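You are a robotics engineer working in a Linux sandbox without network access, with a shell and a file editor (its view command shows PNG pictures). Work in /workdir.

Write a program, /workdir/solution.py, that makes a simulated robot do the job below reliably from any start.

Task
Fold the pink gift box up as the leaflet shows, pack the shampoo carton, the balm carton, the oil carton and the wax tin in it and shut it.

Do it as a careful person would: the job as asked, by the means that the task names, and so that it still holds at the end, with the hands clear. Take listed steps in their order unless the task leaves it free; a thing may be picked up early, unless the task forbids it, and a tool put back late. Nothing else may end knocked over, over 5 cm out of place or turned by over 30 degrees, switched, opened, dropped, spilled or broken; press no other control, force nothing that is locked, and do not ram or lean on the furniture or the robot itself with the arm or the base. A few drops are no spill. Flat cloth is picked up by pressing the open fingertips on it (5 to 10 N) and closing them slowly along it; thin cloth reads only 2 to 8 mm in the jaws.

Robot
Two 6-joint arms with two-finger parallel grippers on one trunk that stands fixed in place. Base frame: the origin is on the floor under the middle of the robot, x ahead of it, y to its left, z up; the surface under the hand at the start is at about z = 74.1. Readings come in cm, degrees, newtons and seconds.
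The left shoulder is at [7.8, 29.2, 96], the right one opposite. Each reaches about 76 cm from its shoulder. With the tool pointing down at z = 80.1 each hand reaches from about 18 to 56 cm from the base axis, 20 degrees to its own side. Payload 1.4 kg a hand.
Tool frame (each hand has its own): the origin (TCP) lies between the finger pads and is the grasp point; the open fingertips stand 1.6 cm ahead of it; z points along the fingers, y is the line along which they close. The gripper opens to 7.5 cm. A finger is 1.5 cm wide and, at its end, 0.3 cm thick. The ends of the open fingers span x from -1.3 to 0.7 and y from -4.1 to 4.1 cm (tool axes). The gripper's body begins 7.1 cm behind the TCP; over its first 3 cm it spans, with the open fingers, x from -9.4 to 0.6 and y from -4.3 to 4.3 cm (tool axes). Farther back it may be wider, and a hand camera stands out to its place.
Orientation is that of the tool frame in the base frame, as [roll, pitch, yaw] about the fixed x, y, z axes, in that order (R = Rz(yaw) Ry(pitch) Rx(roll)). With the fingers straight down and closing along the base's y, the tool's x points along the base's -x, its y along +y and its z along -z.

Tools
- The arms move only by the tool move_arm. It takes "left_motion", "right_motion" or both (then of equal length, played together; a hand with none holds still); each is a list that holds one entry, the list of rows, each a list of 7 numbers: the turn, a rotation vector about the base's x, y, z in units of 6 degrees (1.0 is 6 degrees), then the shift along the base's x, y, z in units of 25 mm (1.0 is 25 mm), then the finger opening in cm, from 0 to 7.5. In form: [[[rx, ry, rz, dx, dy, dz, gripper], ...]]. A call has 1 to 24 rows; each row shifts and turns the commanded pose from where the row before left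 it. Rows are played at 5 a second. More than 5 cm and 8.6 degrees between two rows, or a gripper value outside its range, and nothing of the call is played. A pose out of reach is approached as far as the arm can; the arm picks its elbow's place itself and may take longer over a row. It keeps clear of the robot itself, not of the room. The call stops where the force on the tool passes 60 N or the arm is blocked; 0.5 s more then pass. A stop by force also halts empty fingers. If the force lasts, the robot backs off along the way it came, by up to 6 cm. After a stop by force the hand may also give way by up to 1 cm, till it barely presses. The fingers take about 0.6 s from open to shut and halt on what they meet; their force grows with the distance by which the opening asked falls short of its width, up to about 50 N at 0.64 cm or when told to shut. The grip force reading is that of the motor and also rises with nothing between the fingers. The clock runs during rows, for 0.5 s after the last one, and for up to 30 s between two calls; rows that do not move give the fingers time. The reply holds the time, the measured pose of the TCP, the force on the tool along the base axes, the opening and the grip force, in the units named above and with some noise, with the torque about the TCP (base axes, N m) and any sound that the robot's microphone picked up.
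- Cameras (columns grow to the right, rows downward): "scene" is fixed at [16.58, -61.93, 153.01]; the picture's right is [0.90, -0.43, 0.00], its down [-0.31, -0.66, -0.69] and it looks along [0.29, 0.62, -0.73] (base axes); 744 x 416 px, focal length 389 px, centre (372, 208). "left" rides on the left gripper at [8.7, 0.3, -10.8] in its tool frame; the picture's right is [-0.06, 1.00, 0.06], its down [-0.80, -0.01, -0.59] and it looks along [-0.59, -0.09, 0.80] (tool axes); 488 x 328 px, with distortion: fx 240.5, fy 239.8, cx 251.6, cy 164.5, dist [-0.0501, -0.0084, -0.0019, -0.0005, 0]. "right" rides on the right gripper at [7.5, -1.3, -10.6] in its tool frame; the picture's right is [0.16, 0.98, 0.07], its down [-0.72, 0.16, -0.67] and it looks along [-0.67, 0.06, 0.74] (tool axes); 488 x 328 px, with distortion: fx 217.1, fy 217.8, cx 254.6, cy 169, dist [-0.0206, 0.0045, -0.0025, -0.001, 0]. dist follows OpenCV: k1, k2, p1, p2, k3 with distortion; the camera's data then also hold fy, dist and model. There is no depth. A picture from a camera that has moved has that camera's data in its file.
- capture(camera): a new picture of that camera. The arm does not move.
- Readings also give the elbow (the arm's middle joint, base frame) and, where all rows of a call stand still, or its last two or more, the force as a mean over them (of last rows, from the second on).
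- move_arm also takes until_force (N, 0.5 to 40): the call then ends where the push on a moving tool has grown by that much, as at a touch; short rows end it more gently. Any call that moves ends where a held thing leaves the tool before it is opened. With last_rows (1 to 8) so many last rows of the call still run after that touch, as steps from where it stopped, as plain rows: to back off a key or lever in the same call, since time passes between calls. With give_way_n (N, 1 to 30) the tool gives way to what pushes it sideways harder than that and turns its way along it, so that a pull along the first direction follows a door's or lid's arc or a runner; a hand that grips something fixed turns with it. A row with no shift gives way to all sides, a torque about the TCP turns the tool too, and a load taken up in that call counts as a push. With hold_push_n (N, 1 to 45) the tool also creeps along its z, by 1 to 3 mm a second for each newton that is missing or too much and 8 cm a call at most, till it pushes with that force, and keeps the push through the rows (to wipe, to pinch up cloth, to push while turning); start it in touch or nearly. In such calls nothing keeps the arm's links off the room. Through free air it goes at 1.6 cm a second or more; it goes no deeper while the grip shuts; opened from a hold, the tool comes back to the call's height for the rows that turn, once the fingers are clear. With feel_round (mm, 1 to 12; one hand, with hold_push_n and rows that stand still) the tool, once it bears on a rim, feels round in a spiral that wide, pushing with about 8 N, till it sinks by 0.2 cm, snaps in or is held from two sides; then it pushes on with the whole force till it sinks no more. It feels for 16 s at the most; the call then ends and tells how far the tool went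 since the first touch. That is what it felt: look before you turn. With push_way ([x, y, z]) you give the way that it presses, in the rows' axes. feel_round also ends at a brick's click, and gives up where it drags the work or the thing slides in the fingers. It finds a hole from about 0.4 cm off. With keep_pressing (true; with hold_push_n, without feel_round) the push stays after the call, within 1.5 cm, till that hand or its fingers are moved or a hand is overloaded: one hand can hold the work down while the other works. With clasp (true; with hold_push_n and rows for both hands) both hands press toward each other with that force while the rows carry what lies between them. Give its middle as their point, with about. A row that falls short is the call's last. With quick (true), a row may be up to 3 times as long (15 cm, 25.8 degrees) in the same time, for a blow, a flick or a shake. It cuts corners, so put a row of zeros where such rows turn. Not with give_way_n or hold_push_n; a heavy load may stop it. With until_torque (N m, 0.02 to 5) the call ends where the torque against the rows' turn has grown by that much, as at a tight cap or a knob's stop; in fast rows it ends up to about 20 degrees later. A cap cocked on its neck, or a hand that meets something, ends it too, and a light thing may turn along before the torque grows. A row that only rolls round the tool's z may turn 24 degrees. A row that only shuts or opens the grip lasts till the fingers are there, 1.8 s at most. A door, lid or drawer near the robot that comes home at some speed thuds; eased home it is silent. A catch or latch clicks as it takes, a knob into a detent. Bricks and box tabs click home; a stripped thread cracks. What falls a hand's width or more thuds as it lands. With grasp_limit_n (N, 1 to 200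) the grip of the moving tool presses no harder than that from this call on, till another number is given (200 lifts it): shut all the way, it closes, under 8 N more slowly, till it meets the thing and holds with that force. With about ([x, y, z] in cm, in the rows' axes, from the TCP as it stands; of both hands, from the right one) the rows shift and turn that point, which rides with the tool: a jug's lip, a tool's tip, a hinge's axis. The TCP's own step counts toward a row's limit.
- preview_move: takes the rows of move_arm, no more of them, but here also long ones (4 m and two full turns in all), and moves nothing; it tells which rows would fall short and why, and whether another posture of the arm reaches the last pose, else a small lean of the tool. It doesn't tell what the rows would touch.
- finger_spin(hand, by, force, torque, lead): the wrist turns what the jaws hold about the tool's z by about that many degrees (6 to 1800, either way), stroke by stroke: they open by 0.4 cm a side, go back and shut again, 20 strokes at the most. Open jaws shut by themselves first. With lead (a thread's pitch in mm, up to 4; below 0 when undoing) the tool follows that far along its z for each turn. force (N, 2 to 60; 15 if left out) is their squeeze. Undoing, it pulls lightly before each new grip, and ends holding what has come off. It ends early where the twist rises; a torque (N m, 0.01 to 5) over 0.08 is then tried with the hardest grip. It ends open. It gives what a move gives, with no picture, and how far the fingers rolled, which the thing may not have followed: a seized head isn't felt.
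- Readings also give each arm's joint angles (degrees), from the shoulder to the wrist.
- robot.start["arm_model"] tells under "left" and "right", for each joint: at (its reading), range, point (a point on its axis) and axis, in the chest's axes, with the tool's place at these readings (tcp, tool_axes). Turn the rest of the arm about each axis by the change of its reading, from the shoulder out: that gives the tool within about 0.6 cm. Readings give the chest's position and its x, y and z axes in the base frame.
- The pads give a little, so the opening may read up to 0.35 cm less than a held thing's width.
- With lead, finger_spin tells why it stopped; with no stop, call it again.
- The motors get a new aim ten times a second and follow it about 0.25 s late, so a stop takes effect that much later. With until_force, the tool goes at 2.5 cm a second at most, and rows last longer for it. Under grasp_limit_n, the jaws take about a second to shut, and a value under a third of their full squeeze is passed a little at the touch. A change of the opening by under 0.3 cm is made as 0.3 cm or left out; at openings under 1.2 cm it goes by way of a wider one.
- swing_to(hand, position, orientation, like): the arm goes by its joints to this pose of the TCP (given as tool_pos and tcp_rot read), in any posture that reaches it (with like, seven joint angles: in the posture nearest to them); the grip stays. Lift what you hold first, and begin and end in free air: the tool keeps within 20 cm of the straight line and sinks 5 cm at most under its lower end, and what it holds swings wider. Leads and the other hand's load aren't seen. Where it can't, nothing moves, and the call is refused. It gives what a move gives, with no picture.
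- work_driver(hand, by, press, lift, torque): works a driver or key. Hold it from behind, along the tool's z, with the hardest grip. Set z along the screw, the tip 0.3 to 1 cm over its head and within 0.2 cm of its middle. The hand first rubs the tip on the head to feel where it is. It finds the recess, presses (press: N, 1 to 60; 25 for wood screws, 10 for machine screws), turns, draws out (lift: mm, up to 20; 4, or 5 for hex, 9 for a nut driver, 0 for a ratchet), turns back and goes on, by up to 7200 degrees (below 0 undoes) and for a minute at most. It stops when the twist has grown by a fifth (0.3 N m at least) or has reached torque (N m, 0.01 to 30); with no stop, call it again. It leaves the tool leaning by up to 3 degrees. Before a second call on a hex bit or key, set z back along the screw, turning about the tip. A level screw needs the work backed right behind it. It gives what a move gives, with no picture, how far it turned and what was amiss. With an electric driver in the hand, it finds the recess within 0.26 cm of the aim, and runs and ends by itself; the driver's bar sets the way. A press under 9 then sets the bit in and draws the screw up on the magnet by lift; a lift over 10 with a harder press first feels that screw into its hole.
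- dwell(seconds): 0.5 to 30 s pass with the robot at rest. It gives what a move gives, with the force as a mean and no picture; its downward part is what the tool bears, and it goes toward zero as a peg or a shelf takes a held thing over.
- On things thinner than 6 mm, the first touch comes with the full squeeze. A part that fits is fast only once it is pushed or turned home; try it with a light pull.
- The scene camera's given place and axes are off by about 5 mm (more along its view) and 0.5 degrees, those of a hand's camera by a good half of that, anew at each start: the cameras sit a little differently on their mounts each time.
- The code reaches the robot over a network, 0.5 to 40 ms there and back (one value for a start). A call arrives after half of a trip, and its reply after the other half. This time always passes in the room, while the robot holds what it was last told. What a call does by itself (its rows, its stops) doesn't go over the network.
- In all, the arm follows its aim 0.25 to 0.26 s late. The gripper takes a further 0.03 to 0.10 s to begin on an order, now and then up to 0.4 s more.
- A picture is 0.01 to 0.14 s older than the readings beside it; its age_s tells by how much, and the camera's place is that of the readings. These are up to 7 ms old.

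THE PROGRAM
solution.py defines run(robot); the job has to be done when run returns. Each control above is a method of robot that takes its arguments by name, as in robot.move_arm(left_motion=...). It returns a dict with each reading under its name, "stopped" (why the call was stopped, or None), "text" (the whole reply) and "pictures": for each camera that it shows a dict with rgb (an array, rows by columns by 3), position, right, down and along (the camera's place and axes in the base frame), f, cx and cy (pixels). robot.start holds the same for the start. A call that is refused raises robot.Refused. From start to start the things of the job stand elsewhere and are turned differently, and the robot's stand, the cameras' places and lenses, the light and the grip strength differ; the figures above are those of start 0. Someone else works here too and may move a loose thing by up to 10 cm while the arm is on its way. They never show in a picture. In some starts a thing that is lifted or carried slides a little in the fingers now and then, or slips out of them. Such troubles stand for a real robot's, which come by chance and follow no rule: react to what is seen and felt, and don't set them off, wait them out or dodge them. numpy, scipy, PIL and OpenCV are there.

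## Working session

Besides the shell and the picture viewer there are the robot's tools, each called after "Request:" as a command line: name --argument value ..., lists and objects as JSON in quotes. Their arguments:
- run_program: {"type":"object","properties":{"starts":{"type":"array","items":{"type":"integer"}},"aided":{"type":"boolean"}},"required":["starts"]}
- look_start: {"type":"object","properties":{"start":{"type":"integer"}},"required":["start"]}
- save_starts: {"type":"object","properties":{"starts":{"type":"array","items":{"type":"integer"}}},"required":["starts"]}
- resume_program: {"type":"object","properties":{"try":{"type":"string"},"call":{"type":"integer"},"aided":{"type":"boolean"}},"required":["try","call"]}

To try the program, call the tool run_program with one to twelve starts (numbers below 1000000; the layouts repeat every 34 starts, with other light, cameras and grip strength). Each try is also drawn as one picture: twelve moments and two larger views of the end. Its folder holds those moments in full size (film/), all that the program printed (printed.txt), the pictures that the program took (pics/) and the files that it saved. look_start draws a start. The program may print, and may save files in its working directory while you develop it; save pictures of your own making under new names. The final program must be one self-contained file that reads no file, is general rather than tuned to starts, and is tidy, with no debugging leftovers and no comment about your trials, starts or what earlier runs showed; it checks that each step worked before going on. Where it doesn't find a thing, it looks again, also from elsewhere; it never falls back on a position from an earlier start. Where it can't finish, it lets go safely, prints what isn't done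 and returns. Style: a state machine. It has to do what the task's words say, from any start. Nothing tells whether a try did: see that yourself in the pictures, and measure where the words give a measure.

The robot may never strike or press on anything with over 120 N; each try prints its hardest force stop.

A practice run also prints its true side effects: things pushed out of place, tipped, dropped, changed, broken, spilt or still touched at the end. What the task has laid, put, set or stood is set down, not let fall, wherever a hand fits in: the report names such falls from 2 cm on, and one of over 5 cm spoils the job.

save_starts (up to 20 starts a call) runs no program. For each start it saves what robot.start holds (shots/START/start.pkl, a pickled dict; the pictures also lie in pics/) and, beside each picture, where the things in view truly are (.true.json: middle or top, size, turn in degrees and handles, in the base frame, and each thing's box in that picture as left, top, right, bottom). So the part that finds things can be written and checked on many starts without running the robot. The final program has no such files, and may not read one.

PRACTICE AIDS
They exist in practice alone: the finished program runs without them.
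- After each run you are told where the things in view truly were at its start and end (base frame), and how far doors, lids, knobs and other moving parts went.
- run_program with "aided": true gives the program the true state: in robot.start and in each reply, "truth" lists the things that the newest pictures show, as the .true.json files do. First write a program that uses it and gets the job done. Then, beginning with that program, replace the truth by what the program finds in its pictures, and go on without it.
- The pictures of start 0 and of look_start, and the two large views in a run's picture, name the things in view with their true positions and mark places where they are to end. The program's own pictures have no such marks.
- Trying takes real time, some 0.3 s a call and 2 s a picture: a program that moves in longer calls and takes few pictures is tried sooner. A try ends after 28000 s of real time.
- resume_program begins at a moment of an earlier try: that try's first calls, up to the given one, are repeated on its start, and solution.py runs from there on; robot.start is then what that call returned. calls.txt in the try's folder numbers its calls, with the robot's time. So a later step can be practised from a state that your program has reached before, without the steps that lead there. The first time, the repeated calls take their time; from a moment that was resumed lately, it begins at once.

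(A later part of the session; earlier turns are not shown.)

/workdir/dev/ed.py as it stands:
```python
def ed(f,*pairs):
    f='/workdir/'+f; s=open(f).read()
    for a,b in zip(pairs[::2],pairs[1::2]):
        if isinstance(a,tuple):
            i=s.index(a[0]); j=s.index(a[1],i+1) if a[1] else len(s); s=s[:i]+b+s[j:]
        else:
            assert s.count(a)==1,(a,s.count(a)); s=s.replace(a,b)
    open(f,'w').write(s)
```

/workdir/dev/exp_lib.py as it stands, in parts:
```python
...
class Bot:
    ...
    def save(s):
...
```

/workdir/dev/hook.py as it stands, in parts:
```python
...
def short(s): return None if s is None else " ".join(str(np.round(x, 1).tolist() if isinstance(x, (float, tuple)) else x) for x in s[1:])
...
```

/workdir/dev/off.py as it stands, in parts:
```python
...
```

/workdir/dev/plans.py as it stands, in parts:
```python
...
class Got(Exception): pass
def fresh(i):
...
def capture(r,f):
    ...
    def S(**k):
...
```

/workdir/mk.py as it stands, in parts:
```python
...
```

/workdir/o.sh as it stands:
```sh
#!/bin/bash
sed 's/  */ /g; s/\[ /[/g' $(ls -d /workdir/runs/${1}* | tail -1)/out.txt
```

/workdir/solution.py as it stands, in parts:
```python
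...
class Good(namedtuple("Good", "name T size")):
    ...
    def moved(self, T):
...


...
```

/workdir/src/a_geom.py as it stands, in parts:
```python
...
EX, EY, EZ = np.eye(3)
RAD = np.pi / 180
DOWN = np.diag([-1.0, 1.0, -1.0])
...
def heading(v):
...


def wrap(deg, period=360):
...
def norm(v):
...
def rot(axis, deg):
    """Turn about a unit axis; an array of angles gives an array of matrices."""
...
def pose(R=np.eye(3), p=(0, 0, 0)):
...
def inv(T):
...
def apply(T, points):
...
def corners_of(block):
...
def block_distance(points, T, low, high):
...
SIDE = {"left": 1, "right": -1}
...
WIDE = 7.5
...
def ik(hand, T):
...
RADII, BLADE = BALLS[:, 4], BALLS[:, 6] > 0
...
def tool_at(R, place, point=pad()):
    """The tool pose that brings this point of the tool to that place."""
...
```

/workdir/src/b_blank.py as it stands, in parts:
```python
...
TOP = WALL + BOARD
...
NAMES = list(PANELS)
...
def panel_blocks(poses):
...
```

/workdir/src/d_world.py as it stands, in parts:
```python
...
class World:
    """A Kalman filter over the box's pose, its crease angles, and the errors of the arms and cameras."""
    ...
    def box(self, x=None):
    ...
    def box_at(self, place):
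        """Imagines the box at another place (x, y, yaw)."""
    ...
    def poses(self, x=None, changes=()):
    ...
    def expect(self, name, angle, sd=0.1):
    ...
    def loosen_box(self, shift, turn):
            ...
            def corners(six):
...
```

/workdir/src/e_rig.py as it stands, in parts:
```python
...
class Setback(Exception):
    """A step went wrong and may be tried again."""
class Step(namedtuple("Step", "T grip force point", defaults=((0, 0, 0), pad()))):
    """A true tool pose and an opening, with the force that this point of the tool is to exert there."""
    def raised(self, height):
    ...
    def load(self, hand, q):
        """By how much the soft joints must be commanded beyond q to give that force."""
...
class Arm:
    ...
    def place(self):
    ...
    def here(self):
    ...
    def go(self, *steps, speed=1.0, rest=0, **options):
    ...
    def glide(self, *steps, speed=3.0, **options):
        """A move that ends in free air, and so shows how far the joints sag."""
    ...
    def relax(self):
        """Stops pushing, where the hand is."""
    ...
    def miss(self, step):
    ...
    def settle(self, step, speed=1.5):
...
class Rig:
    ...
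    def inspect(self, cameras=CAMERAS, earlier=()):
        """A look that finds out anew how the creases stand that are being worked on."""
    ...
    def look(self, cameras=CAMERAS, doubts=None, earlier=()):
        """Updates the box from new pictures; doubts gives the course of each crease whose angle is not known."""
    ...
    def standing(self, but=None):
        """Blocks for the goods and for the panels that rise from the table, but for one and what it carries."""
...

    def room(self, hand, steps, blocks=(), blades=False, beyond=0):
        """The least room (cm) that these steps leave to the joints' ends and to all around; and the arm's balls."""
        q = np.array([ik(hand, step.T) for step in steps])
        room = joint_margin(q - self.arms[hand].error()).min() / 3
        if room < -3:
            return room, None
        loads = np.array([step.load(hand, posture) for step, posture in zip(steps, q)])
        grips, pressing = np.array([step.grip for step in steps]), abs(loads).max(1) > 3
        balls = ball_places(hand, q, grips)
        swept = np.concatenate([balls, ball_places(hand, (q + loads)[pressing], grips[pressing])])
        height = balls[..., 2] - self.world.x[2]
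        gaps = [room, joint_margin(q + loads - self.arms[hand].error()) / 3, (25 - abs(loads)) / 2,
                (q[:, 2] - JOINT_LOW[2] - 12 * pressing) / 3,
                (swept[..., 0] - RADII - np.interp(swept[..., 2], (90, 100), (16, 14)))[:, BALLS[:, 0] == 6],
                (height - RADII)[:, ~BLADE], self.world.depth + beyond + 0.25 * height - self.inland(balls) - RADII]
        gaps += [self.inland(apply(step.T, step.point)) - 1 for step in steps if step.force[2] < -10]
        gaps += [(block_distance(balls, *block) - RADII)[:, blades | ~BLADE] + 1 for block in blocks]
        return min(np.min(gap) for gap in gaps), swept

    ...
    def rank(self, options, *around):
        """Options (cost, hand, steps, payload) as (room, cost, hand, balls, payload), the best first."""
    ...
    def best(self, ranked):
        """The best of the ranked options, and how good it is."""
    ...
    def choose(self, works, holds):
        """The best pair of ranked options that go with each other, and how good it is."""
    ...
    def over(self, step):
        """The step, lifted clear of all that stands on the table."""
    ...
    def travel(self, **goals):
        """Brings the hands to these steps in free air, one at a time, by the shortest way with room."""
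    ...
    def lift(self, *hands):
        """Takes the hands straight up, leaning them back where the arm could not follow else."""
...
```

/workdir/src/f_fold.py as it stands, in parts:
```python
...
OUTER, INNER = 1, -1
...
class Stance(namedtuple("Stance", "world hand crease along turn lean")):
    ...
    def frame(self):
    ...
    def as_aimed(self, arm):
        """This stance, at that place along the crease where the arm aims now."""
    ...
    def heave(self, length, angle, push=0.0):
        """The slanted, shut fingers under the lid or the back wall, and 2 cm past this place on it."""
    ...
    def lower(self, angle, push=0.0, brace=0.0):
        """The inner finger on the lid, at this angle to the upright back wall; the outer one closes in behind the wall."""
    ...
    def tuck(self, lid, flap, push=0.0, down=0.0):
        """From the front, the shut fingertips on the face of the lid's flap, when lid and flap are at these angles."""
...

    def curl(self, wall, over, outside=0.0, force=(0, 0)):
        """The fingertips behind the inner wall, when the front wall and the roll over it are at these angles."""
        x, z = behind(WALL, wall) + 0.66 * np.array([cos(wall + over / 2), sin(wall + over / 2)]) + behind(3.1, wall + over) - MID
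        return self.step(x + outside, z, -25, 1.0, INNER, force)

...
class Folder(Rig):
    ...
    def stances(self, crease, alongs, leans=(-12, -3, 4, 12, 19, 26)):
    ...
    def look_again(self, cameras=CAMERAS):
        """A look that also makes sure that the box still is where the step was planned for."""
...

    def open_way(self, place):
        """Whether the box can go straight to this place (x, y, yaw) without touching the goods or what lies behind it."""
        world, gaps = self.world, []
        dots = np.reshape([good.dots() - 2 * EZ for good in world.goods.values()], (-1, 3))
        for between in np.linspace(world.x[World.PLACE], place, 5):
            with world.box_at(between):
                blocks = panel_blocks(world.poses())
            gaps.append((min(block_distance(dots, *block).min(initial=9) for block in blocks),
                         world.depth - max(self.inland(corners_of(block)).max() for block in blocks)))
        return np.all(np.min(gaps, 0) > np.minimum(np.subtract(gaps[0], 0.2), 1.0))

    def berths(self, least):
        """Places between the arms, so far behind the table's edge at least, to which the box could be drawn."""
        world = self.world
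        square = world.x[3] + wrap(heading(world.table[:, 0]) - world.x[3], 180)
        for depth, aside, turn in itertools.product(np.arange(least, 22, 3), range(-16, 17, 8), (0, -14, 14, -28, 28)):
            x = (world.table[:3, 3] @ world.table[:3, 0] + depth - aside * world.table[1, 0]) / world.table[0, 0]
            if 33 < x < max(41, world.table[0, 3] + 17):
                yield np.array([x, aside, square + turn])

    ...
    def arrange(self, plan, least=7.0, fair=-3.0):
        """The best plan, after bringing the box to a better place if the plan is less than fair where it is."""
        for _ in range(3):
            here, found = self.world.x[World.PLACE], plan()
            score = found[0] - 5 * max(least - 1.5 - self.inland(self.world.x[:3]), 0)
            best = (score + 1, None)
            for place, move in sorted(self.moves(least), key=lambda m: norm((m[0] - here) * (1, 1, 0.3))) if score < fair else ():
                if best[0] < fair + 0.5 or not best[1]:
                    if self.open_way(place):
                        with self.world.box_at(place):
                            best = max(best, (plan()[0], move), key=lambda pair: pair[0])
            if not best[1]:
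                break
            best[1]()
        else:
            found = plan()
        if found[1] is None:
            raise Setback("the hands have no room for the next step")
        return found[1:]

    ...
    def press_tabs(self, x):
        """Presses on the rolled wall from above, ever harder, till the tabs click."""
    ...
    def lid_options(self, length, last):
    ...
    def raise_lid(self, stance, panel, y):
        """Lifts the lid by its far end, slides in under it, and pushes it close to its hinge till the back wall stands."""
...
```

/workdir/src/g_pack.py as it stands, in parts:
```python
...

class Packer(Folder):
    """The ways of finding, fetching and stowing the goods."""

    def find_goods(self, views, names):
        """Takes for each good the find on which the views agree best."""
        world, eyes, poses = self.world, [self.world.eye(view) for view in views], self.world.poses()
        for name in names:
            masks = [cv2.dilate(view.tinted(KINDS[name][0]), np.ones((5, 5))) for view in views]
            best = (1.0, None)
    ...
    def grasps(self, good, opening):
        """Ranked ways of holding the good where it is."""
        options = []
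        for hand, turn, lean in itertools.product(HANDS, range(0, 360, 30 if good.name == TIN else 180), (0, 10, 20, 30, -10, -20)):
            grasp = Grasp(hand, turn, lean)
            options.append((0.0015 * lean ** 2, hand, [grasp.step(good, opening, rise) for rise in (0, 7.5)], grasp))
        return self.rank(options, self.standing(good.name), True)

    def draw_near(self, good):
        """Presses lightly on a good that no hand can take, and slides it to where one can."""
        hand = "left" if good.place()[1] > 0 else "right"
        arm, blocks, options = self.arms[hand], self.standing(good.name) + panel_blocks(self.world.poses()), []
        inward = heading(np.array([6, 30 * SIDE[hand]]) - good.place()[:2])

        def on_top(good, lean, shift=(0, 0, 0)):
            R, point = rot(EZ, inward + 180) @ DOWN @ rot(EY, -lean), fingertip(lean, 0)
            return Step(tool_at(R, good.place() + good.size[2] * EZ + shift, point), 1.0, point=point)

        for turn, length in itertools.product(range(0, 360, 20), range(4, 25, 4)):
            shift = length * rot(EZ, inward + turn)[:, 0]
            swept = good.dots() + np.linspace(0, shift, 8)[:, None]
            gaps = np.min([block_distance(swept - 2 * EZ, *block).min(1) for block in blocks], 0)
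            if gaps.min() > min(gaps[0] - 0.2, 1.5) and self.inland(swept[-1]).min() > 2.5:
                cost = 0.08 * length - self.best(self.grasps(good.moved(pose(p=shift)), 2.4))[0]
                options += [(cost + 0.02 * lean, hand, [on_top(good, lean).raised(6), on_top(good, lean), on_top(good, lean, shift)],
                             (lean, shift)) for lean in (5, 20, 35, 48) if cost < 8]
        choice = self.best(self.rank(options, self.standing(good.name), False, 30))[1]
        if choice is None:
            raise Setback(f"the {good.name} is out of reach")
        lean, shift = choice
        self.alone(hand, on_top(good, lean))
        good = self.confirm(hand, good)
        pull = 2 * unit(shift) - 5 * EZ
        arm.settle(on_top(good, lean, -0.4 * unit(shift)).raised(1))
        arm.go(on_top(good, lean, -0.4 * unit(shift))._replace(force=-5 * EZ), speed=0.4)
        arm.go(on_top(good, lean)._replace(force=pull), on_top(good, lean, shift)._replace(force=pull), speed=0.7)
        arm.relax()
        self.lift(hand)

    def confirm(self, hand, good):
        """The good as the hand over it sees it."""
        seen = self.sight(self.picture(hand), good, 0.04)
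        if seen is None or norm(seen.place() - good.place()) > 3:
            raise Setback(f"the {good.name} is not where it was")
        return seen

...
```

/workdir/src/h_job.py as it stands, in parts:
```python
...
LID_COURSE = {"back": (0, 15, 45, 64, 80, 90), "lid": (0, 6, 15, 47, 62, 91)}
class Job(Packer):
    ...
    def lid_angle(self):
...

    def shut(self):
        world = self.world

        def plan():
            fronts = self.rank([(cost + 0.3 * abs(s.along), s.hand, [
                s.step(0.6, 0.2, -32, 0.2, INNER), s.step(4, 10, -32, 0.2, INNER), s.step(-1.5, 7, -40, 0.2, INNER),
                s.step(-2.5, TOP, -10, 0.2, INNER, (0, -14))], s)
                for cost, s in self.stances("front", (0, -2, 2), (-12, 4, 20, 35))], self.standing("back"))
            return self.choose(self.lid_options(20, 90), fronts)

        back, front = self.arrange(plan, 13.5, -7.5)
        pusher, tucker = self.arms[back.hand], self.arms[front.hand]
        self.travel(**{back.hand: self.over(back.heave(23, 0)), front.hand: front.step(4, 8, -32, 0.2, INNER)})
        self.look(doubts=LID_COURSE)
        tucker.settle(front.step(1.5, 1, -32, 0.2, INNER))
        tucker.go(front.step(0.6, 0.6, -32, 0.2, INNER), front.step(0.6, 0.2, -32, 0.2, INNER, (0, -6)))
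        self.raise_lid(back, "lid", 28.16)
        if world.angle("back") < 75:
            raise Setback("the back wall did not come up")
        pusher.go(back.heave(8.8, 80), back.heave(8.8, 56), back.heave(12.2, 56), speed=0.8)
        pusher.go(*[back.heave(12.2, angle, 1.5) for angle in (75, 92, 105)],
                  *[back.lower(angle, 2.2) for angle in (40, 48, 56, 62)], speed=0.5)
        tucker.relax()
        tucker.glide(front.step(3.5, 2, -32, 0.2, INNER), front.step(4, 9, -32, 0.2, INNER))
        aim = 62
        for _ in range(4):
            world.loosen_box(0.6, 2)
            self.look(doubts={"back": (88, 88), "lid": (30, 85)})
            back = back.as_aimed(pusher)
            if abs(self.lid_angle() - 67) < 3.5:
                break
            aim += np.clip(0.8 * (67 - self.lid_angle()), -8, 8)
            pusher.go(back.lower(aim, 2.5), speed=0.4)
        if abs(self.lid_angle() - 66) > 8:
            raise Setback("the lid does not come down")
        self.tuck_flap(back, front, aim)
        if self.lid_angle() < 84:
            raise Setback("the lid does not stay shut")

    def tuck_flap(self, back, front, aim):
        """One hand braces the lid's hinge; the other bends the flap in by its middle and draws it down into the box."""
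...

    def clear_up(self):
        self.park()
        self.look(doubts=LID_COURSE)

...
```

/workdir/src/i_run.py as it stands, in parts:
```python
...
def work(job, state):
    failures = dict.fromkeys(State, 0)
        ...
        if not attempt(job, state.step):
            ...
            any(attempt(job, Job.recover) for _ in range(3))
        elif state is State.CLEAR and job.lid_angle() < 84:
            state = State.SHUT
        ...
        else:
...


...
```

Request:
resume_program --try "070_start14" --call 893 --aided true

```text
start 14: the program ran to its end; ended at 1290 s after 89 calls; force stops 0; side effects: none; picture: runs/071_start14/film.png
truly, at the start (base frame, cm): pink gift box middle [39.6, -3.4, 74.2], turned -9.0 degrees; shampoo carton middle [37.3, -35.5, 75.2], turned -90.0 degrees; pink gift box inside top [39.6, -3.3, 74.4], turned -9.0 degrees; balm carton middle [54.0, 34.3, 75.1], turned 18.0 degrees; oil carton middle [52.1, -31.5, 75.1], turned -6.0 degrees; wax tin middle [44.3, 46.0, 75.2], turned -179.0 degrees; pink gift box left lid wing middle [32.6, 18.8, 74.2], turned to 0.0 degrees (shut 90.0, open 0.0); pink gift box lid middle [42.9, 16.8, 74.2], turned to 0.0 degrees (shut 90.0, open 0.0); pink gift box left back ear middle [29.9, 8.8, 74.2], turned to 0.0 degrees (shut 90.0, open 0.0); pink gift box lid flap middle [44.4, 26.3, 74.2], turned to 0.0 degrees (shut 90.0, open 0.0); pink gift box back wall middle [41.3, 7.0, 74.2], turned to -0.0 degrees (shut 90.0, open 0.0); pink gift box left front ear middle [26.5, -12.2, 74.2], turned to -0.0 degrees (shut 90.0, open 0.0); pink gift box wall top middle [37.5, -16.5, 74.2], turned to -0.0 degrees (shut 90.0, open 0.0); pink gift box right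 lid wing middle [53.3, 15.5, 74.2], turned to 0.0 degrees (shut 90.0, open 0.0); pink gift box front wall middle [37.9, -13.8, 74.2], turned to -0.0 degrees (shut 90.0, open 0.0); pink gift box inner wall middle [37.0, -19.1, 74.2], turned to 0.0 degrees (shut 90.0, open 0.0)
truly, at the end (base frame, cm): pink gift box inside top [39.8, -6.7, 74.4], turned -2.0 degrees; pink gift box wall top middle [39.5, -14.7, 79.0], turned to 81.1 degrees (shut 90.0, open 0.0); pink gift box front wall middle [39.5, -15.0, 76.6], turned to 89.5 degrees (shut 90.0, open 0.0); pink gift box inner wall middle [39.5, -14.3, 76.7], turned to 97.9 degrees (shut 90.0, open 0.0); pink gift box lid middle [39.8, -6.2, 78.6], turned to 95.0 degrees (shut 90.0, open 0.0); pink gift box left side middle [30.6, -6.6, 76.6], turned to 89.7 degrees (shut 90.0, open 0.0); pink gift box left lid wing middle [31.0, -6.1, 76.8], turned to 89.0 degrees (shut 90.0, open 0.0); pink gift box right side middle [48.9, -7.1, 76.6], turned to 89.7 degrees (shut 90.0, open 0.0); pink gift box left back ear middle [33.5, 1.2, 76.6], turned to 89.8 degrees (shut 90.0, open 0.0); pink gift box back wall middle [40.0, 1.4, 76.6], turned to 87.5 degrees (shut 90.0, open 0.0)
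truly, parts that move: pink gift box left lid wing turns from 90 (shut) to 0 (open) degrees: 0 at the start, 0 to 91.1 on the way, 89 at the end; pink gift box lid turns from 90 (shut) to 0 (open) degrees: 0 at the start, 0 to 95 on the way, 95 at the end; pink gift box left back ear turns from 90 (shut) to 0 (open) degrees: 0 at the start, 0 to 91.3 on the way, 89.8 at the end; pink gift box lid flap turns from 90 (shut) to 0 (open) degrees: 0 at the start, 0 to 111.1 on the way, 84.7 at the end; pink gift box back wall turns from 90 (shut) to 0 (open) degrees: -0 at the start, -0 to 90.5 on the way, 87.5 at the end; pink gift box left front ear turns from 90 (shut) to 0 (open) degrees: -0 at the start, -0 to -0 on the way, -0 at the end; pink gift box wall top turns from 90 (shut) to 0 (open) degrees: -0 at the start, -0 to 81.1 on the way, 81.1 at the end; pink gift box right lid wing turns from 90 (shut) to 0 (open) degrees: 0 at the start, 0 to 99.2 on the way, 99.2 at the end
```

```bash
cd /workdir && ./o.sh | cut -c1-150 | tail -n +15 | head -120
```

```text
 l [0.3 19.9 13. ] m [0.3 0. -0.1] F [-1 0 1] g0.1/0 lid=26 back=29
 l [0.2 14. 3. ] m [0.2 -0.4 -0.1] F [1 0 -2] g0.1/0 back=22 box=39.7,-5.9,-1,t0
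 l [0.2 6.5 7.2] m [0.2 -0.4 0.4] F [0 -2 0] g0.1/0 lid=32 back=90 be+=90
 look#1 c914 lrs 0.74 [-0.9 -1.6 0.1 -2.4] lid:32/32 back:90/90 be+:82/90
 l [0.2 13.7 8.4] m [0.2 -0.3 -0.1] F [0 0 1] g0.1/0 lid=19 back=49
 l [0.2 3.1 8.5] m [0.2 -0.2 0.9] F [2 -2 -4] g6.4/1 lid=56 back=90
 r [-0.2 -8.8 0.3] m [-0.2 -0.1 -0.1] F [1 1 2] g0.3/0 
 r [-0.4 -12.1 9.2] m [-0.4 0.1 0.2] F [-2 0 1] g0.3/0 
 look#2 c922 lrs 0.77 [-0.8 -1.7 0.1 -2.4] lid:56/56 back:90/90 be+:82/90
 l [0.2 2.9 7.6] m [0.2 -0.1 0.7] F [1 -1 -3] g6.1/1 lid=64
 look#3 c926 lrs 0.82 [-0.8 -1.6 0.1 -2.4] lid:63/64 back:91/90 be+:82/91
 tuck_flap left back 0.1 -90 4 right front 0 90 20 70.0
 r [-0.2 -8.2 11.2] m [-0.2 -0. -0.2] F [0 0 -1] g0.3/0 
 r [-0.2 -8.2 11.2] m [-0.2 -0. -0.2] F [0 -1 0] g0.3/0 
 r [-0.2 -8.1 11.2] m [-0.2 0.1 -0.1] F [0 0 1] g0.3/0 
 look#4 c930 r 0.97 [-0.8 -1.6 0.1 -2.3] be+:82/91
 r [-0.2 -8.4 10.3] m [-0.2 0.1 -0.4] F [1 -1 0] g0.3/0 
 r [-0. -8.5 10.4] m [-0. -0. -0.3] F [0 0 0] g0.3/0 
 r [-0.1 -8.5 10.4] m [-0.1 0. -0.3] F [0 0 0] g0.3/0 
 r [-0.1 -7.8 10. ] m [-0.1 0.2 0.2] F [1 1 -1] g0.3/0 flap=66
 l [0.1 2.9 7.5] m [0.2 -0. 0.6] F [2 -2 -5] g6.1/1 
 r [-0.1 -7.6 9.4] m [-0.1 0. 0.1] F [0 2 -2] g0.3/0 flap=76
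 l [0.2 3. 7.5] m [0.2 0. 0.6] F [1 -2 -2] g6.1/0 
 r [-0.1 -7.2 9. ] m [-0.1 -0.1 -0. ] F [1 2 -1] g0.3/0 lid=68 flap=86
 l [0.1 3.1 7.4] m [0.2 0.1 0.5] F [4 -3 -5] g6.1/0 
 r [-0.1 -6.7 8.6] m [-0.1 -0.1 -0.2] F [3 4 -2] g0.3/0 flap=101 back=88
 l [0.2 3.1 7.4] m [0.2 0.2 0.5] F [2 -3 -3] g6.1/1 
 r [-0.1 -6.7 8.6] m [-0.1 -0.1 -0.2] F [1 4 -1] g0.3/0 
 l [0.1 3.1 7.3] m [0.2 0.2 0.4] F [1 -4 -4] g6.1/0 
 look#5 c946 lrs 0.81 [-0.8 -1.6 0.1 -2.5] flap:103/101 be+:82/91
 r [0.1 -6.6 8.6] m [-0.1 -0.1 -0.1] F [1 5 -1] g0.3/0 flap=105
 l [0.1 3.1 7.3] m [0.2 0.2 0.4] F [0 -3 -3] g6.1/1 
 r [0. -6.5 8.6] m [-0.1 -0.1 -0.2] F [0 4 0] g0.3/0 
 l [0.1 3.1 7.3] m [0.2 0.2 0.4] F [1 -5 -4] g6.1/0 
 look#6 c953 lrs 0.82 [-0.8 -1.6 0.1 -2.6] flap:103/106 be+:82/91
 r [0. -6.6 7.3] m [-0.2 0.1 -0.2] F [0 3 -1] g0.3/0 lid=74 flap=111
 l [0.2 3. 6.9] m [0.2 0.2 0.4] F [1 -4 -4] g6.1/0 
 r [-0. -6.7 6.1] m [-0.2 0.1 -0.2] F [0 3 -2] g0.3/0 lid=80 flap=109 back=86
 l [0.2 2.9 6.4] m [0.2 0.2 0.4] F [4 -7 -4] g6.1/0 
 r [-0. -6.7 4.9] m [-0.3 0.2 -0.1] F [0 4 -2] g0.2/0 lid=84 be-=89
 l [0.1 2.6 6.2] m [0.2 0. 0.6] F [2 -4 -2] g6.1/13 flap=111
 r [-0.1 -7.3 5. ] m [-0.3 0.3 -0.4] F [-3 -1 3] g0.2/0 flap=108 box=39.7,-6.3,-1,t1
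 l [0.2 2.3 6.1] m [0.2 -0.3 0.5] F [0 -4 -3] g6.0/11 
 r [0.5 -8.7 6.2] m [0.3 0.1 0.1] F [1 0 0] g0.2/0 flap=91 box=39.8,-6.9,-2,t0
 l [0.4 1.8 6.2] m [0.4 -0.9 0.6] F [0 -1 -4] g6.0/5 
 l [0.4 1.6 5.7] m [0.4 -0.9 0.6] F [3 -1 -7] g5.9/3 w-=89 lid=89 flap=89
 r [0.2 -9.1 8.8] m [-0. 0.1 0.3] F [0 0 1] g0.2/0 
 look#7 c968 lrs 0.89 [-0.9 -1.5 0.1 -2.2] flap:67/89 be+:82/91
 r [0.1 -5.7 7.4] m [-0.1 -0. -0.1] F [1 0 -1] g0.2/0 
 r [-0.5 -6.1 4.5] m [-0.8 -0.4 -0.5] F [1 -1 -11] g0.2/0 lid=95 flap=85 back=88
 l [0.2 5.4 4.2] m [-0.1 0. -0.5] F [3 -2 1] g5.9/0 
 l [0.3 5.4 9.2] m [0.1 0. 0. ] F [0 0 0] g7.5/0 
 r [-0.8 -6.3 4.4] m [-0.3 -0.1 -0.1] F [3 2 -2] g0.2/0 
 r [-0.8 -6.4 8.5] m [0.1 -0.1 0. ] F [-1 1 0] g0.2/0 
 look#8 c977 lrs 0.79 [-1. -1.6 0.1 -2.1] lid:94/95 flap:70/85 back:85/88 be+:82/91
CK shut c977 t=1283 w-=89 lid=95 be-=89 flap=85 back=88 fe-=90 rim=81 w+=99 front=90 inner=98 s-=90 be+=91 fe+=90 s+=90 box=39.8,-6.9,-2,t0
 cpu 8
== clear_up
 l [-10.2 43.9 17.7] m [0.2 -0. 0.3] F [-2 -1 0] g7.5/0 
 r [-5.9 -27.4 17.5] m [-0.7 0.6 0.1] F [-1 0 0] g0.2/0 
 look#9 c982 lrs 0.66 [-1. -1.6 0.1 -2.1] lid:95/95 flap:70/85 back:84/88 be+:82/91
CK clear_up c982 t=1290 w-=89 lid=95 be-=90 flap=85 back=88 fe-=90 rim=81 w+=99 front=90 inner=98 s-=90 be+=91 fe+=90 s+=90 box=39.8,-6.9,-2,t0
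 cpu 2
END call 982 t=1290 w-=89 lid=95 be-=90 flap=85 back=88 fe-=90 rim=81 w+=99 front=90 inner=98 s-=90 be+=91 fe+=90 s+=90 box=39.8,-6.9,-2,t0
```

```bash
cd /workdir && python3 - <<'E'
exec(open('dev/ed.py').read())
ed('src/h_job.py',
('    def shut(self):', '    def clear_up('), '''    def shut(self):
        """One hand stops the box at its front while the other brings the lid down; then the first tucks the flap in."""
        world, self.doubts = self.world, LID_COURSE

        def plan():
            fronts = self.rank([(cost + 0.3 * abs(s.along), s.hand, [
                s.stop(0.6, 0.2), s.stop(4, 10), s.step(-1.5, 7, -40, 0.2, INNER), s.flush(0, 12)], s)
                for cost, s in self.stances("front", (0, -2, 2), (-12, 4, 20, 35))], self.standing("back"))
            return self.choose(self.lid_options(20, 90), fronts)

        back, front = self.arrange(plan, 13.5, -7.5)
        pusher, tucker = self.arms[back.hand], self.arms[front.hand]
        self.travel(**{back.hand: self.over(back.heave(23, 0)), front.hand: front.stop(4, 8)})
        self.look_again()
        tucker.settle(front.stop(1.5, 1))
        tucker.go(front.stop(0.6, 0.6), front.stop(0.6, 0.2, 6))
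        self.raise_lid(back, "lid", 28.16)
        if world.angle("back") < 75:
            raise Setback("the back wall did not come up")
        for name in ("back ear+", "back ear-"):
            world.expect(name, 91)
        pusher.go(back.heave(8.8, 80), back.heave(8.8, 56), back.heave(12.2, 56), speed=0.8)
        pusher.go(*[back.heave(12.2, angle, 1.5) for angle in (75, 92, 105)],
                  *[back.lower(angle, 2.2) for angle in (40, 48, 56, 66)], speed=0.5)
        tucker.relax()
        tucker.glide(front.stop(3.5, 2), front.stop(4, 9))
        aim = self.set_ajar(back, 66)
        self.tuck_flap(back.as_aimed(pusher), front, aim)
        self.press_flush(pusher, front.as_aimed(tucker))
        if not self.is_shut():
            raise Setback("the lid does not stay shut")

    def is_shut(self):
        return self.lid_angle() > 84

    def set_ajar(self, back, aim):
        """Lowers the lid till its flap hangs just over the rim, and tells at what angle the hand aims for that."""
        pusher = self.arms[back.hand]
        for _ in range(4):
            self.world.loosen_box(0.6, 2)
            self.look(doubts={"back": (88, 88), "lid": (30, 85)})
            if abs(self.lid_angle() - 66) < 3:
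                break
            aim += np.clip(0.9 * (66 - self.lid_angle()), -8, 8)
            pusher.go(back.as_aimed(pusher).lower(aim, 2.2), speed=0.4)
        if abs(self.lid_angle() - 66) > 7:
            raise Setback("the lid does not come down")
        return aim

    def tuck_flap(self, back, front, aim):
        """One hand braces the lid's hinge; the other bends the flap in and draws it down into the box."""
        world, pusher, tucker = self.world, self.arms[back.hand], self.arms[front.hand]
        tucker.settle(front.tuck(self.lid_angle(), world.angle("flap") - 10).raised(1.2))
        self.look([front.hand])
        lid, push = self.lid_angle(), 1.0
        tucker.settle(front.tuck(lid, world.angle("flap") - 15))
        for bends in ((*np.linspace(world.angle("flap"), 104, 5)[1:], 104), (104, 104)):
            for flap in bends:
                step = front.tuck(lid, flap, push)
                tucker.go(step, speed=0.4)
                push = np.clip(push + 3 * tucker.miss(step) @ front.frame()[:3, 0] + (flap < 100), 1, 11)
                pusher.go(back.lower(aim, 2.2, max(push - 2.5, 0)))
            world.loosen_box(0.4, 1)
            world.expect("lid", world.angle("lid"), 4)
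            self.look(doubts={"flap": (40, 120)})
            back, front = back.as_aimed(pusher), front.as_aimed(tucker)
        if world.angle("flap") < 85:
            raise Setback("the flap does not bend in")
        for angle in np.linspace(lid, 78, 4)[1:]:
            tucker.go(front.tuck(angle, 103, push, 1), speed=0.4)
            pusher.go(back.lower(aim + angle - lid, 2.2, max(push - 3, 0) * (angle < 78)), speed=0.3)
        tucker.go(front.tuck(75, 92), front.tuck(74, 50), speed=0.4)
        pusher.go(back.lower(86, 6), speed=0.3)

    def press_flush(self, pusher, front):
        """Presses the lid home with one finger, till the other one bears on the rim."""
        world, tucker = self.world, self.arms[front.hand]
        tucker.glide(front.stop(1, 9), front.flush(3.5))
        world.loosen_box(0.6, 2)
        world.expect("flap", 90)
        self.look(doubts={"lid": (70, 92)})
        tucker.go(front.flush(1), front.flush(0, 10), speed=0.4, rest=1)
        pusher.relax()
        pusher.glide(*[pusher.here()._replace(grip=WIDE).raised(rise) for rise in (0.4, 5)], speed=0.5)
        tucker.relax()
        self.lift(front.hand)
        world.loosen_box(0.6, 2)
        self.inspect()

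''')
ed('src/f_fold.py','''    def curl(''','''    def stop(self, x, z, down=0.0):
        """The shut fingertips before the front wall, slanted out of the lid's way."""
        return self.step(x, z, -32, 0.2, INNER, (0, -down))

    def flush(self, rise, down=0.0):
        """The outer fingertip over the rim, and the inner one over the shut lid."""
        return self.step(-0.4, TOP + rise, 0, 1.8, OUTER, (0, -down))

    def curl(''')
ed('src/i_run.py','job.lid_angle() < 84','not job.is_shut()')
E
./mk.py; cat dev/plans.py dev/seq.py
```

```text
exec(open('/workdir/dev/off.py').read())
class R: pass
class Got(Exception): pass
def fresh(i):
    s,T=shot(i);R.start=s;r=Job(R);W=r.world
    W.x,W.P,W.table,W.depth,g=pickle.load(open(f'/workdir/v/w{i}.pkl','rb'));W.goods={n:Good(*v) for n,v in g.items()}
    for n in KINDS:
        if n not in W.goods and n in T: W.goods[n]=Good(n,pose(rot(EZ,T[n]['yaw']),(*T[n]['centre'][:2],W.x[2])),np.array(KINDS[n][1]))
    W.x[4:18]=0
    return r
def capture(r,f):
    def arrange(*a): raise Got(*a)
    r.arrange=arrange
    try: f()
    except Got as e: return e.args
    finally: del r.arrange
def stages(r):
    W=r.world
    def S(**k):
        for n,a in k.items(): W.expect(n.replace('P','+').replace('M','-').replace('_',' '),a)
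    for k in (1,2):
        st=yield 'side%d'%k,capture(r,r.fold_side)
        W.expect(st[0].crease if st else [n for n in SIDES if W.angle(n)<50][0],84)
    for n in ("front ear+", "back ear+", "front ear-", "back ear-"):
        yield n,capture(r,r.fold_ears); W.expect(n,93)
    yield 'rim',capture(r,r.fold_front)
    S(front=3,rim=6,inner=10); yield 'front',capture(r,r.front_stance)
    S(front=90,rim=80,inner=99,sideP=90,sideM=90); yield 'tabs',capture(r,r.press_tabs)
    yield 'flap0',capture(r,r.raise_back)
    S(flap=12); yield 'back',capture(r,r.raise_back)
    S(back=45,lid=10)
    for n in ('wing+','wing-','flap'):
        yield n,capture(r,r.fold_tucks); W.expect(n,92 if n!='flap' else 50); S(back=25,lid=5)
    yield 'shut',capture(r,r.shut)
exec(open('/workdir/dev/plans.py').read())
for i in map(int,sys.argv[1:]):
    r=fresh(i);W=r.world;out=[str(i)];t=time.time()
    def tele(k):
        def f(*a): W.x[W.PLACE]=a[-1];out.append('%s(%.0f,%.0f,%.0f)'%(k,*a[-1]))
        return f
    r.drag,r.shove=tele('D'),tele('S');g=stages(r);res=None
    try:
        while True:
            name,args=g.send(res)
            try:
                n=len(out);res=r.arrange(*args);s=args[0]()[0]
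                if len(out)>n or s<(args[2] if len(args)>2 else -3): out.append(name.replace(' ear','E')+('' if s>(args[2] if len(args)>2 else -3) else ':%.0f'%s))
            except Setback: out.append(name+':FAIL');res=None
    except StopIteration: pass
    print(*out,'%.0fs'%(time.time()-t),flush=True)
```

```bash
cd /workdir && python3 - <<'E'
exec(open('dev/ed.py').read())
ed('dev/plans.py', "capture(r,r.press_tabs)", "capture(r,lambda: r.press_tabs(0))", "S(back=45,lid=10)", "S(back=42,lid=18)", "('wing+','wing-','flap')", "('flap','wing+','wing-')", "S(back=25,lid=5)", "S(back=3,lid=5)", "[0],84)", "[0],87)")
E
cat > dev/t8.py <<'E'
exec(open('/workdir/dev/plans.py').read())
for i in range(34):
    r=fresh(i);W=r.world;out=[]
    for n,g in W.goods.items():
        s,gr=r.best(r.grasps(g,1.6))
        if s<-3:
            sh=np.array([6,30*np.sign(g.place()[1])]);d=g.place()[:2]-sh
            out.append('%s(%.0f,%.0f) d%.0f a%.0f s%.0f'%(n[:3],*g.place()[:2],norm(d),wrap(heading(g.T[:,0])-heading(d),180),max(s,-99)))
    if out: print(i,'depth %.0f'%W.depth,*out,sep=' | ')
E
python3 dev/t8.py
```

```text
0 | depth 32 | bal(52,41) d48 a-28 s-14
5 | depth 35 | bal(60,30) d54 a-35 s-16
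8 | depth 39 | sha(68,-42) d63 a74 s-99 | wax(71,25) d65 a7 s-99
12 | depth 30 | wax(67,18) d63 a-64 s-99
15 | depth 38 | bal(61,-30) d55 a76 s-99
24 | depth 35 | bal(63,-29) d57 a8 s-11
25 | depth 39 | sha(56,-34) d50 a83 s-99
31 | depth 30 | bal(63,-21) d57 a61 s-8
32 | depth 36 | oil(59,-36) d53 a16 s-4
33 | depth 34 | sha(60,-41) d55 a-61 s-8
```

```bash
cd /workdir && ls shots/8 shots/8/pics | head; python3 - <<'E'
from PIL import Image
import glob
ims=[Image.open(glob.glob(f'shots/{i}/pics/*scene.png')[0]).convert('RGB') for i in (0,5,8,12,16,27)]
W=Image.new('RGB',(1440,600))
for k,im in enumerate(ims): W.paste(im.resize((480,300)),(k%3*480,k//3*300))
W.save('v/a.png')
E
python3 - <<'E'
import json,glob,collections
c=collections.Counter()
for f in glob.glob('/workdir/shots/*/pics/*scene*.true.json'):
    d=json.load(open(f)); d=d if isinstance(d,list) else d.get('things',d)
    for t in d:
        if 'pink' not in t['name']: c[t['name']]+=1
print(c)
for i in (0,5,8,12):
    d=json.load(open(glob.glob(f'/workdir/shots/{i}/pics/*scene*.true.json')[0])); d=d if isinstance(d,list) else d.get('things',d)
    print([t for t in d if t['name']=='leaflet'])
E
grep -n "def find_table" -A32 src/d_world.py
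```

```text
shots/8:
pics
start.pkl

shots/8/pics:
000_left.json
000_left.png
000_left.true.json
000_right.json
000_right.png
Counter({'shampoo carton': 38, 'balm carton': 38, 'oil carton': 38, 'wax tin': 38})
[]
[]
[]
[]
112:    def find_table(self, views):
113-        """Finds the table's near edge as the longest straight line before the blank."""
114-        evidence = np.zeros(GRID.shape[:2], np.float32)
115-        for view in views:
116-            px, seen = view.table_pixels(self.eye(view), self.x[2])
117-            seen = cv2.erode(np.uint8(seen & (sample(view.pink, px) < 25) & ~TRUNK), np.ones((3, 5)))
118-            shade = cv2.blur(np.log(sample(view.rgb, px) + 10), (1, 3))
119-            change = norm(np.roll(shade, 1, 1) - np.roll(shade, -1, 1))
120-            grey = np.roll(np.ptp(shade, axis=2), -3, 1) < 0.2
121-            evidence += np.clip(change / 0.15 - 0.3, 0, 1) * seen * grey
122-        blank, y, best = apply(self.box(), EDGE_PLACE), GRID[:, :1, 1], (-np.inf,)
123-        for turn in np.arange(-15, 15.1, 0.5):
124-            depths = blank @ rot(EZ, turn)[:, 0]
125-            edges = depths.min() - np.arange(-10, 17, CELL)
126-            x = (edges - y * sin(turn)) / cos(turn)
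127-            lengths = sample(evidence, (np.stack(np.broadcast_arrays(x, y), -1) - GRID[0, 0, :2]) / CELL).sum(0)
128-            best = max(best, (lengths.max(), turn, edges[lengths.argmax()], depths.max()))
129-        _, turn, edge, farthest = best
130-        self.table, self.depth = pose(rot(EZ, turn)) @ pose(p=(edge, 0, 0)), farthest + 4 - edge
131-
132-    def sight_fingers(self, view, grip):
133-        """Corrects a hand camera's mount by where its picture shows the two fingertips."""
134-        i, J, miss = self.MOUNT[view.camera], [], []
135-        for finger in (1, -1):
136-            def corners(six):
137-                return view.project(self.mounts[view.camera] @ nudge(six), blade_corners(finger, grip))
138-            px = corners(self.x[i])
139-            origin = np.rint(px[0]).astype(int) - (14, 8)
140-            shape = np.full((28 * 8, 29 * 8), 255, np.uint8)
141-            cv2.fillConvexPoly(shape, cv2.convexHull(np.rint((px - origin) * 8 + 3.5).astype(np.int32)), 0)
142-            shape = cv2.GaussianBlur(cv2.resize(shape, (29, 28), interpolation=cv2.INTER_AREA), (0, 0), 1)
143-            window = view.bright[origin[1] - 16:origin[1] + 44, origin[0] - 16:origin[0] + 45]
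144-            match = cv2.matchTemplate(np.minimum(window, np.percentile(window, 60)), shape.astype(np.float32),
```

View /workdir/v/a.png

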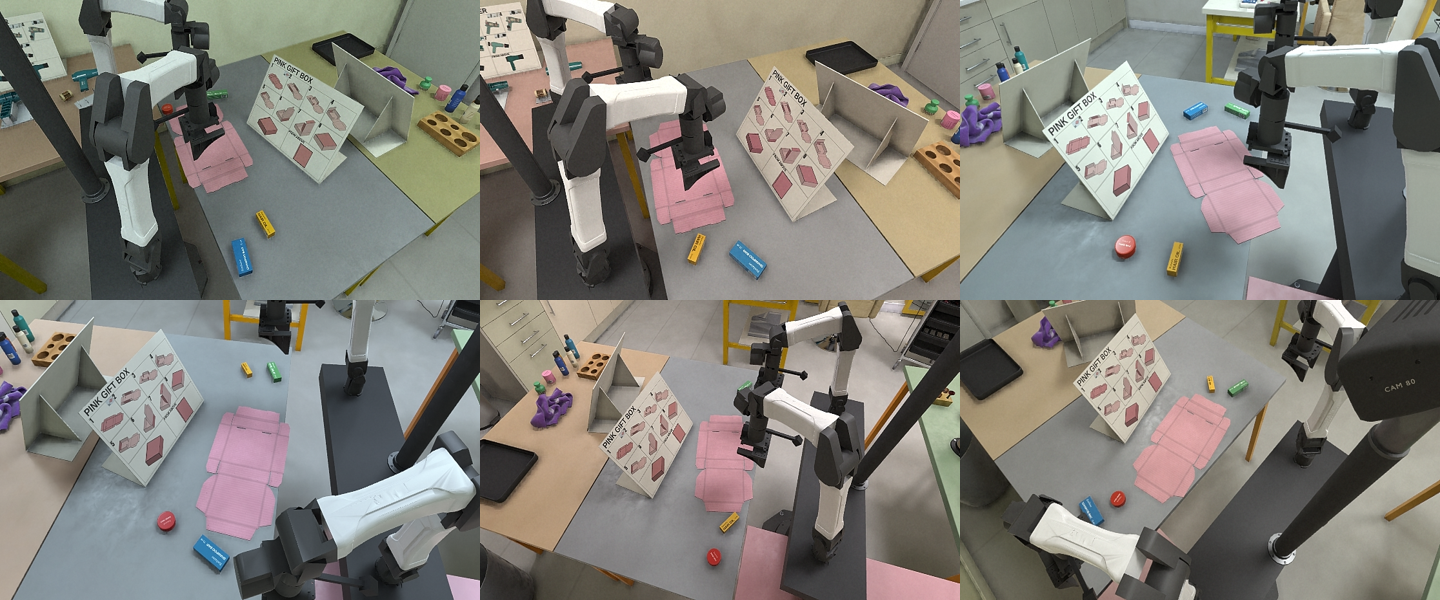

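```bash
cd /workdir && python3 - <<'E'
exec(open('dev/ed.py').read())
ed('src/d_world.py', '''        self.table, self.depth = pose(rot(EZ, turn)) @ pose(p=(edge, 0, 0)), farthest + 4 - edge
''','''        middle = apply(self.box(), (0, 7, 0)) @ rot(EZ, turn)[:, 1]
        self.table, self.depth = pose(rot(EZ, turn)) @ pose(p=(edge, middle, 0)), farthest + 4 - edge
''')
ed('src/e_rig.py', '''    def room(self''','''    def off_leaflet(self, points):
        """How far these points are from the space behind the blank where the leaflet stands."""
        inland, aside, height = np.moveaxis(apply(inv(self.world.table), points) - self.world.x[2] * EZ, -1, 0)
        return np.maximum(self.world.depth + 0.25 * height - inland, abs(aside) - 26)

    def room(self''', 'self.world.depth + beyond + 0.25 * height - self.inland(balls) - RADII', 'self.off_leaflet(balls) + beyond - RADII')
ed('src/f_fold.py', ('    def open_way(','    def berths('), '''    def toll(self, place):
        """What speaks against bringing the box straight to this place (x, y, yaw): goods in the way, or the leaflet."""
        world, gaps = self.world, []
        dots = np.reshape([good.dots() - 2 * EZ for good in world.goods.values()], (-1, 3))
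        for between in np.linspace(world.x[World.PLACE], place, 5):
            with world.box_at(between):
                blocks = panel_blocks(world.poses())
            gaps.append((min(block_distance(dots, *block).min(initial=9) for block in blocks),
                         min(self.off_leaflet(corners_of(block)).min() for block in blocks)))
        return np.less(gaps, np.minimum(np.subtract(gaps[0], 0.2), 1.0)).sum(0) @ (3, 100)

''', '''                if best[0] < fair + 0.5 or not best[1]:
                    if self.open_way(place):
                        with self.world.box_at(place):
                            best = max(best, (plan()[0], move), key=lambda pair: pair[0])
''','''                if best[1] and best[0] > fair + 0.5:
                    break
                toll = self.toll(place)
                if toll < min(-best[0], 100):
                    with self.world.box_at(place):
                        best = max(best, (plan()[0] - toll, move), key=lambda pair: pair[0])
''', 'if 33 < x < max(41, world.table[0, 3] + 17):', 'if 33 < x and (x < 41 or depth < 17):')
ed('src/g_pack.py', '''        return self.rank(options, self.standing(good.name), True)
''','''        return self.rank(options, self.standing(good.name), True, self.leeway(good))

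    def leeway(self, good):
        """How far a hand may enter the leaflet's space, since the good lies free there."""
        return max(7 - self.off_leaflet(good.place()), 0)
''', ('    def draw_near(','    def confirm('), '''    def draw_near(self, good):
        """Hooks the fingers behind a good that no hand can take, and draws it to where one can."""
        hand = "left" if good.place()[1] > 0 else "right"
        arm, blocks, options = self.arms[hand], self.standing(good.name) + panel_blocks(self.world.poses()), []
        outward = heading(good.place()[:2] - (6, 30 * SIDE[hand]))
        for veer, length in itertools.product(range(-80, 81, 20), range(3, 22, 3)):
            shift = -length * rot(EZ, outward + veer)[:, 0]
            swept = good.dots() + np.linspace(0, shift, 8)[:, None]
            gaps = np.min([block_distance(swept - 2 * EZ, *block).min(1) for block in blocks], 0)
            if gaps.min() > min(gaps[0] - 0.2, 1.5) and self.inland(swept[-1]).min() > 3:
                cost = 0.1 * length + 0.01 * abs(veer) - self.best(self.grasps(good.moved(pose(p=0.85 * shift)), 2.4))[0]
                hooks = [Hook(outward + veer, slant, turn, length) for slant in (10, 25, 38, 50) for turn in (90, -90)]
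                options += [(cost + 0.0008 * hook.slant ** 2, hand, [hook.step(good, -1).raised(6), hook.step(good, -1),
                                                                     hook.step(good, length)], hook) for hook in hooks if cost < 9]
        hook = self.best(self.rank(options, self.standing(good.name), True, self.leeway(good) + 2))[1]
        if hook is None:
            raise Setback(f"the {good.name} is out of reach")
        self.alone(hand, hook.step(good, -1))
        good = self.confirm(hand, good)
        arm.settle(hook.step(good, -1))
        arm.go(hook.step(good, 0, 1), hook.step(good, hook.length, 1), speed=0.6, rest=1)
        arm.relax()
        self.world.goods[good.name] = good.moved(hook.step(good, hook.length).T @ inv(hook.step(good, 0).T))
        self.lift(hand)

''', '''class Packer(''', '''class Hook(namedtuple("Hook", "outward slant turn length")):
    """Shut fingers that reach over a good in this direction, to draw it so far the other way."""

    def step(self, good, drawn, pull=0.0):
        F, point = rot(EZ, self.outward), np.array([-0.4, 0, 1.6])
        beyond = ((good.corners() - good.place()) @ F[:, 0]).max() + 1.1 * np.tan(RAD * (self.slant + 16)) - drawn
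        R = F @ rot(EY, -self.slant) @ rot(EZ, self.turn) @ DOWN
        return Step(tool_at(R, good.place() + F @ (beyond, 0, 1.2), point), 0.2, -pull * F[:, 0], point)


class Packer(''')
ed('dev/plans.py','''    W.x[4:18]=0
''','''    W.x[4:18]=0
    W.table=W.table@pose(p=(0,apply(inv(W.table)@W.box(),(0,7,0))[1],0))
''')
E
./mk.py; cat > dev/t8.py <<'E'
exec(open('/workdir/dev/plans.py').read())
for i in (0,5,8,12,15,24,25,31,32,33):
    r=fresh(i);W=r.world;out=[]
    for n,g in W.goods.items():
        s,gr=r.best(r.grasps(g,1.6))
        if s<-4:
            def alone(h,step): raise Got(sys._getframe(1).f_locals['hook'], ik(h,step.T).round())
            r.alone=alone;t=time.time()
            try: r.draw_near(g)
            except (Got,Setback) as e: out.append('%s s%.0f %s %.0fs'%(n[:3],max(s,-99),[np.round(a).tolist() if not isinstance(a,str) else a for a in e.args],time.time()-t))
    print(i,*out,sep=' | ')
E
python3 dev/t8.py & python3 dev/seq.py 6 16 27 29; wait
```

```text
0
5
8 | sha s-99 ['the shampoo carton is out of reach'] 0s | wax s-99 [[-5.0, 50.0, 90.0, 6.0], [1.0, 81.0, 44.0, 5.0, 87.0, 87.0]] 1s
12 | wax s-99 [[-11.0, 38.0, 90.0, 3.0], [7.0, 77.0, 43.0, 23.0, 88.0, 87.0]] 1s
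15 | bal s-99 [[0.0, 25.0, 90.0, 6.0], [5.0, 66.0, 59.0, 30.0, 92.0, -86.0]] 1s
24
25
31 | bal s-6 [[29.0, 38.0, 90.0, 6.0], [11.0, 65.0, 66.0, 12.0, 79.0, -104.0]] 0s
32
33
6 S(50,-6,-12) S(49,-11,-6) side1 D(43,8,27) side2 D(43,0,-1) frontE+ D(40,0,-1) backE+ D(43,0,-15) front:-6 D(43,0,-1) wing+ 174s
16 S(51,5,30) side1 D(44,8,-10) frontE+ D(44,8,4) backE+ D(45,0,-10) front:-6 D(42,0,-10) wing+ D(48,0,-10) shut 135s
27 S(51,-4,24) side1 D(50,0,30) side2 D(47,0,-12) frontE+ D(41,0,2) backE+ D(50,-8,-12) front:-6 D(44,-8,2) wing+ D(47,-8,2) shut 136s
Still running in the background as job /tmp/bash_jobs.1000/4d6929050faf (pid 9387).
```

```bash
cd /workdir; tail -2 /tmp/bash_jobs.1000/4d6929050faf/stdout; cat /tmp/bash_jobs.1000/4d6929050faf/rc; cat > /tmp/p.py <<'E'
exec(open('/workdir/dev/plans.py').read())
import cProfile,pstats
r=fresh(14);W=r.world
for n in NAMES:
    if 'ear' in n or 'side' in n: W.expect(n,90)
args=capture(r,r.front_stance)
pr=cProfile.Profile();pr.enable();res=args[0]();pr.disable();print(res[0],short(res[1]),short(res[2]))
pstats.Stats(pr).sort_stats('cumtime').print_stats(12)
E
python3 /tmp/p.py | cut -c1-130 | grep -v '^$'
```

```text
27 S(51,-4,24) side1 D(50,0,30) side2 D(47,0,-12) frontE+ D(41,0,2) backE+ D(50,-8,-12) front:-6 D(44,-8,2) wing+ D(47,-8,2) shut 136s
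29 D(34,-8,15) frontE+ D(37,-8,1) backE- D(40,-8,-13) front:-6 D(40,-8,-27) flap D(34,-8,1) wing+ D(37,-8,-13) wing- 139s
0
-6.626139709803363 ('right', 'front', 2, 90, 4) ('left', [-3.0, 5.5, 0.3], 330, 35, 6.0)
         654457 function calls (654371 primitive calls) in 0.969 seconds
   Ordered by: cumulative time
   List reduced from 150 to 12 due to restriction <12>
   ncalls  tottime  percall  cumtime  percall filename:lineno(function)
        1    0.002    0.002    0.970    0.970 /workdir/src/f_fold.py:425(plan)
        1    0.003    0.003    0.502    0.502 /workdir/src/f_fold.py:161(holds)
        2    0.002    0.001    0.498    0.249 /workdir/src/e_rig.py:245(rank)
      648    0.037    0.000    0.496    0.001 /workdir/src/e_rig.py:220(room)
        1    0.007    0.007    0.327    0.327 /workdir/src/e_rig.py:259(choose)
     2268    0.060    0.000    0.309    0.000 /workdir/src/e_rig.py:239(apart)
     2268    0.204    0.000    0.204    0.000 {built-in method scipy.spatial._distance_pybind.cdist_euclidean}
    14270    0.097    0.000    0.168    0.000 /workdir/src/a_geom.py:49(rot)
     1125    0.029    0.000    0.136    0.000 /workdir/src/a_geom.py:107(frames)
     1728    0.028    0.000    0.114    0.000 /workdir/src/a_geom.py:128(ik)
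      750    0.010    0.000    0.114    0.000 /workdir/src/a_geom.py:169(ball_places)
```

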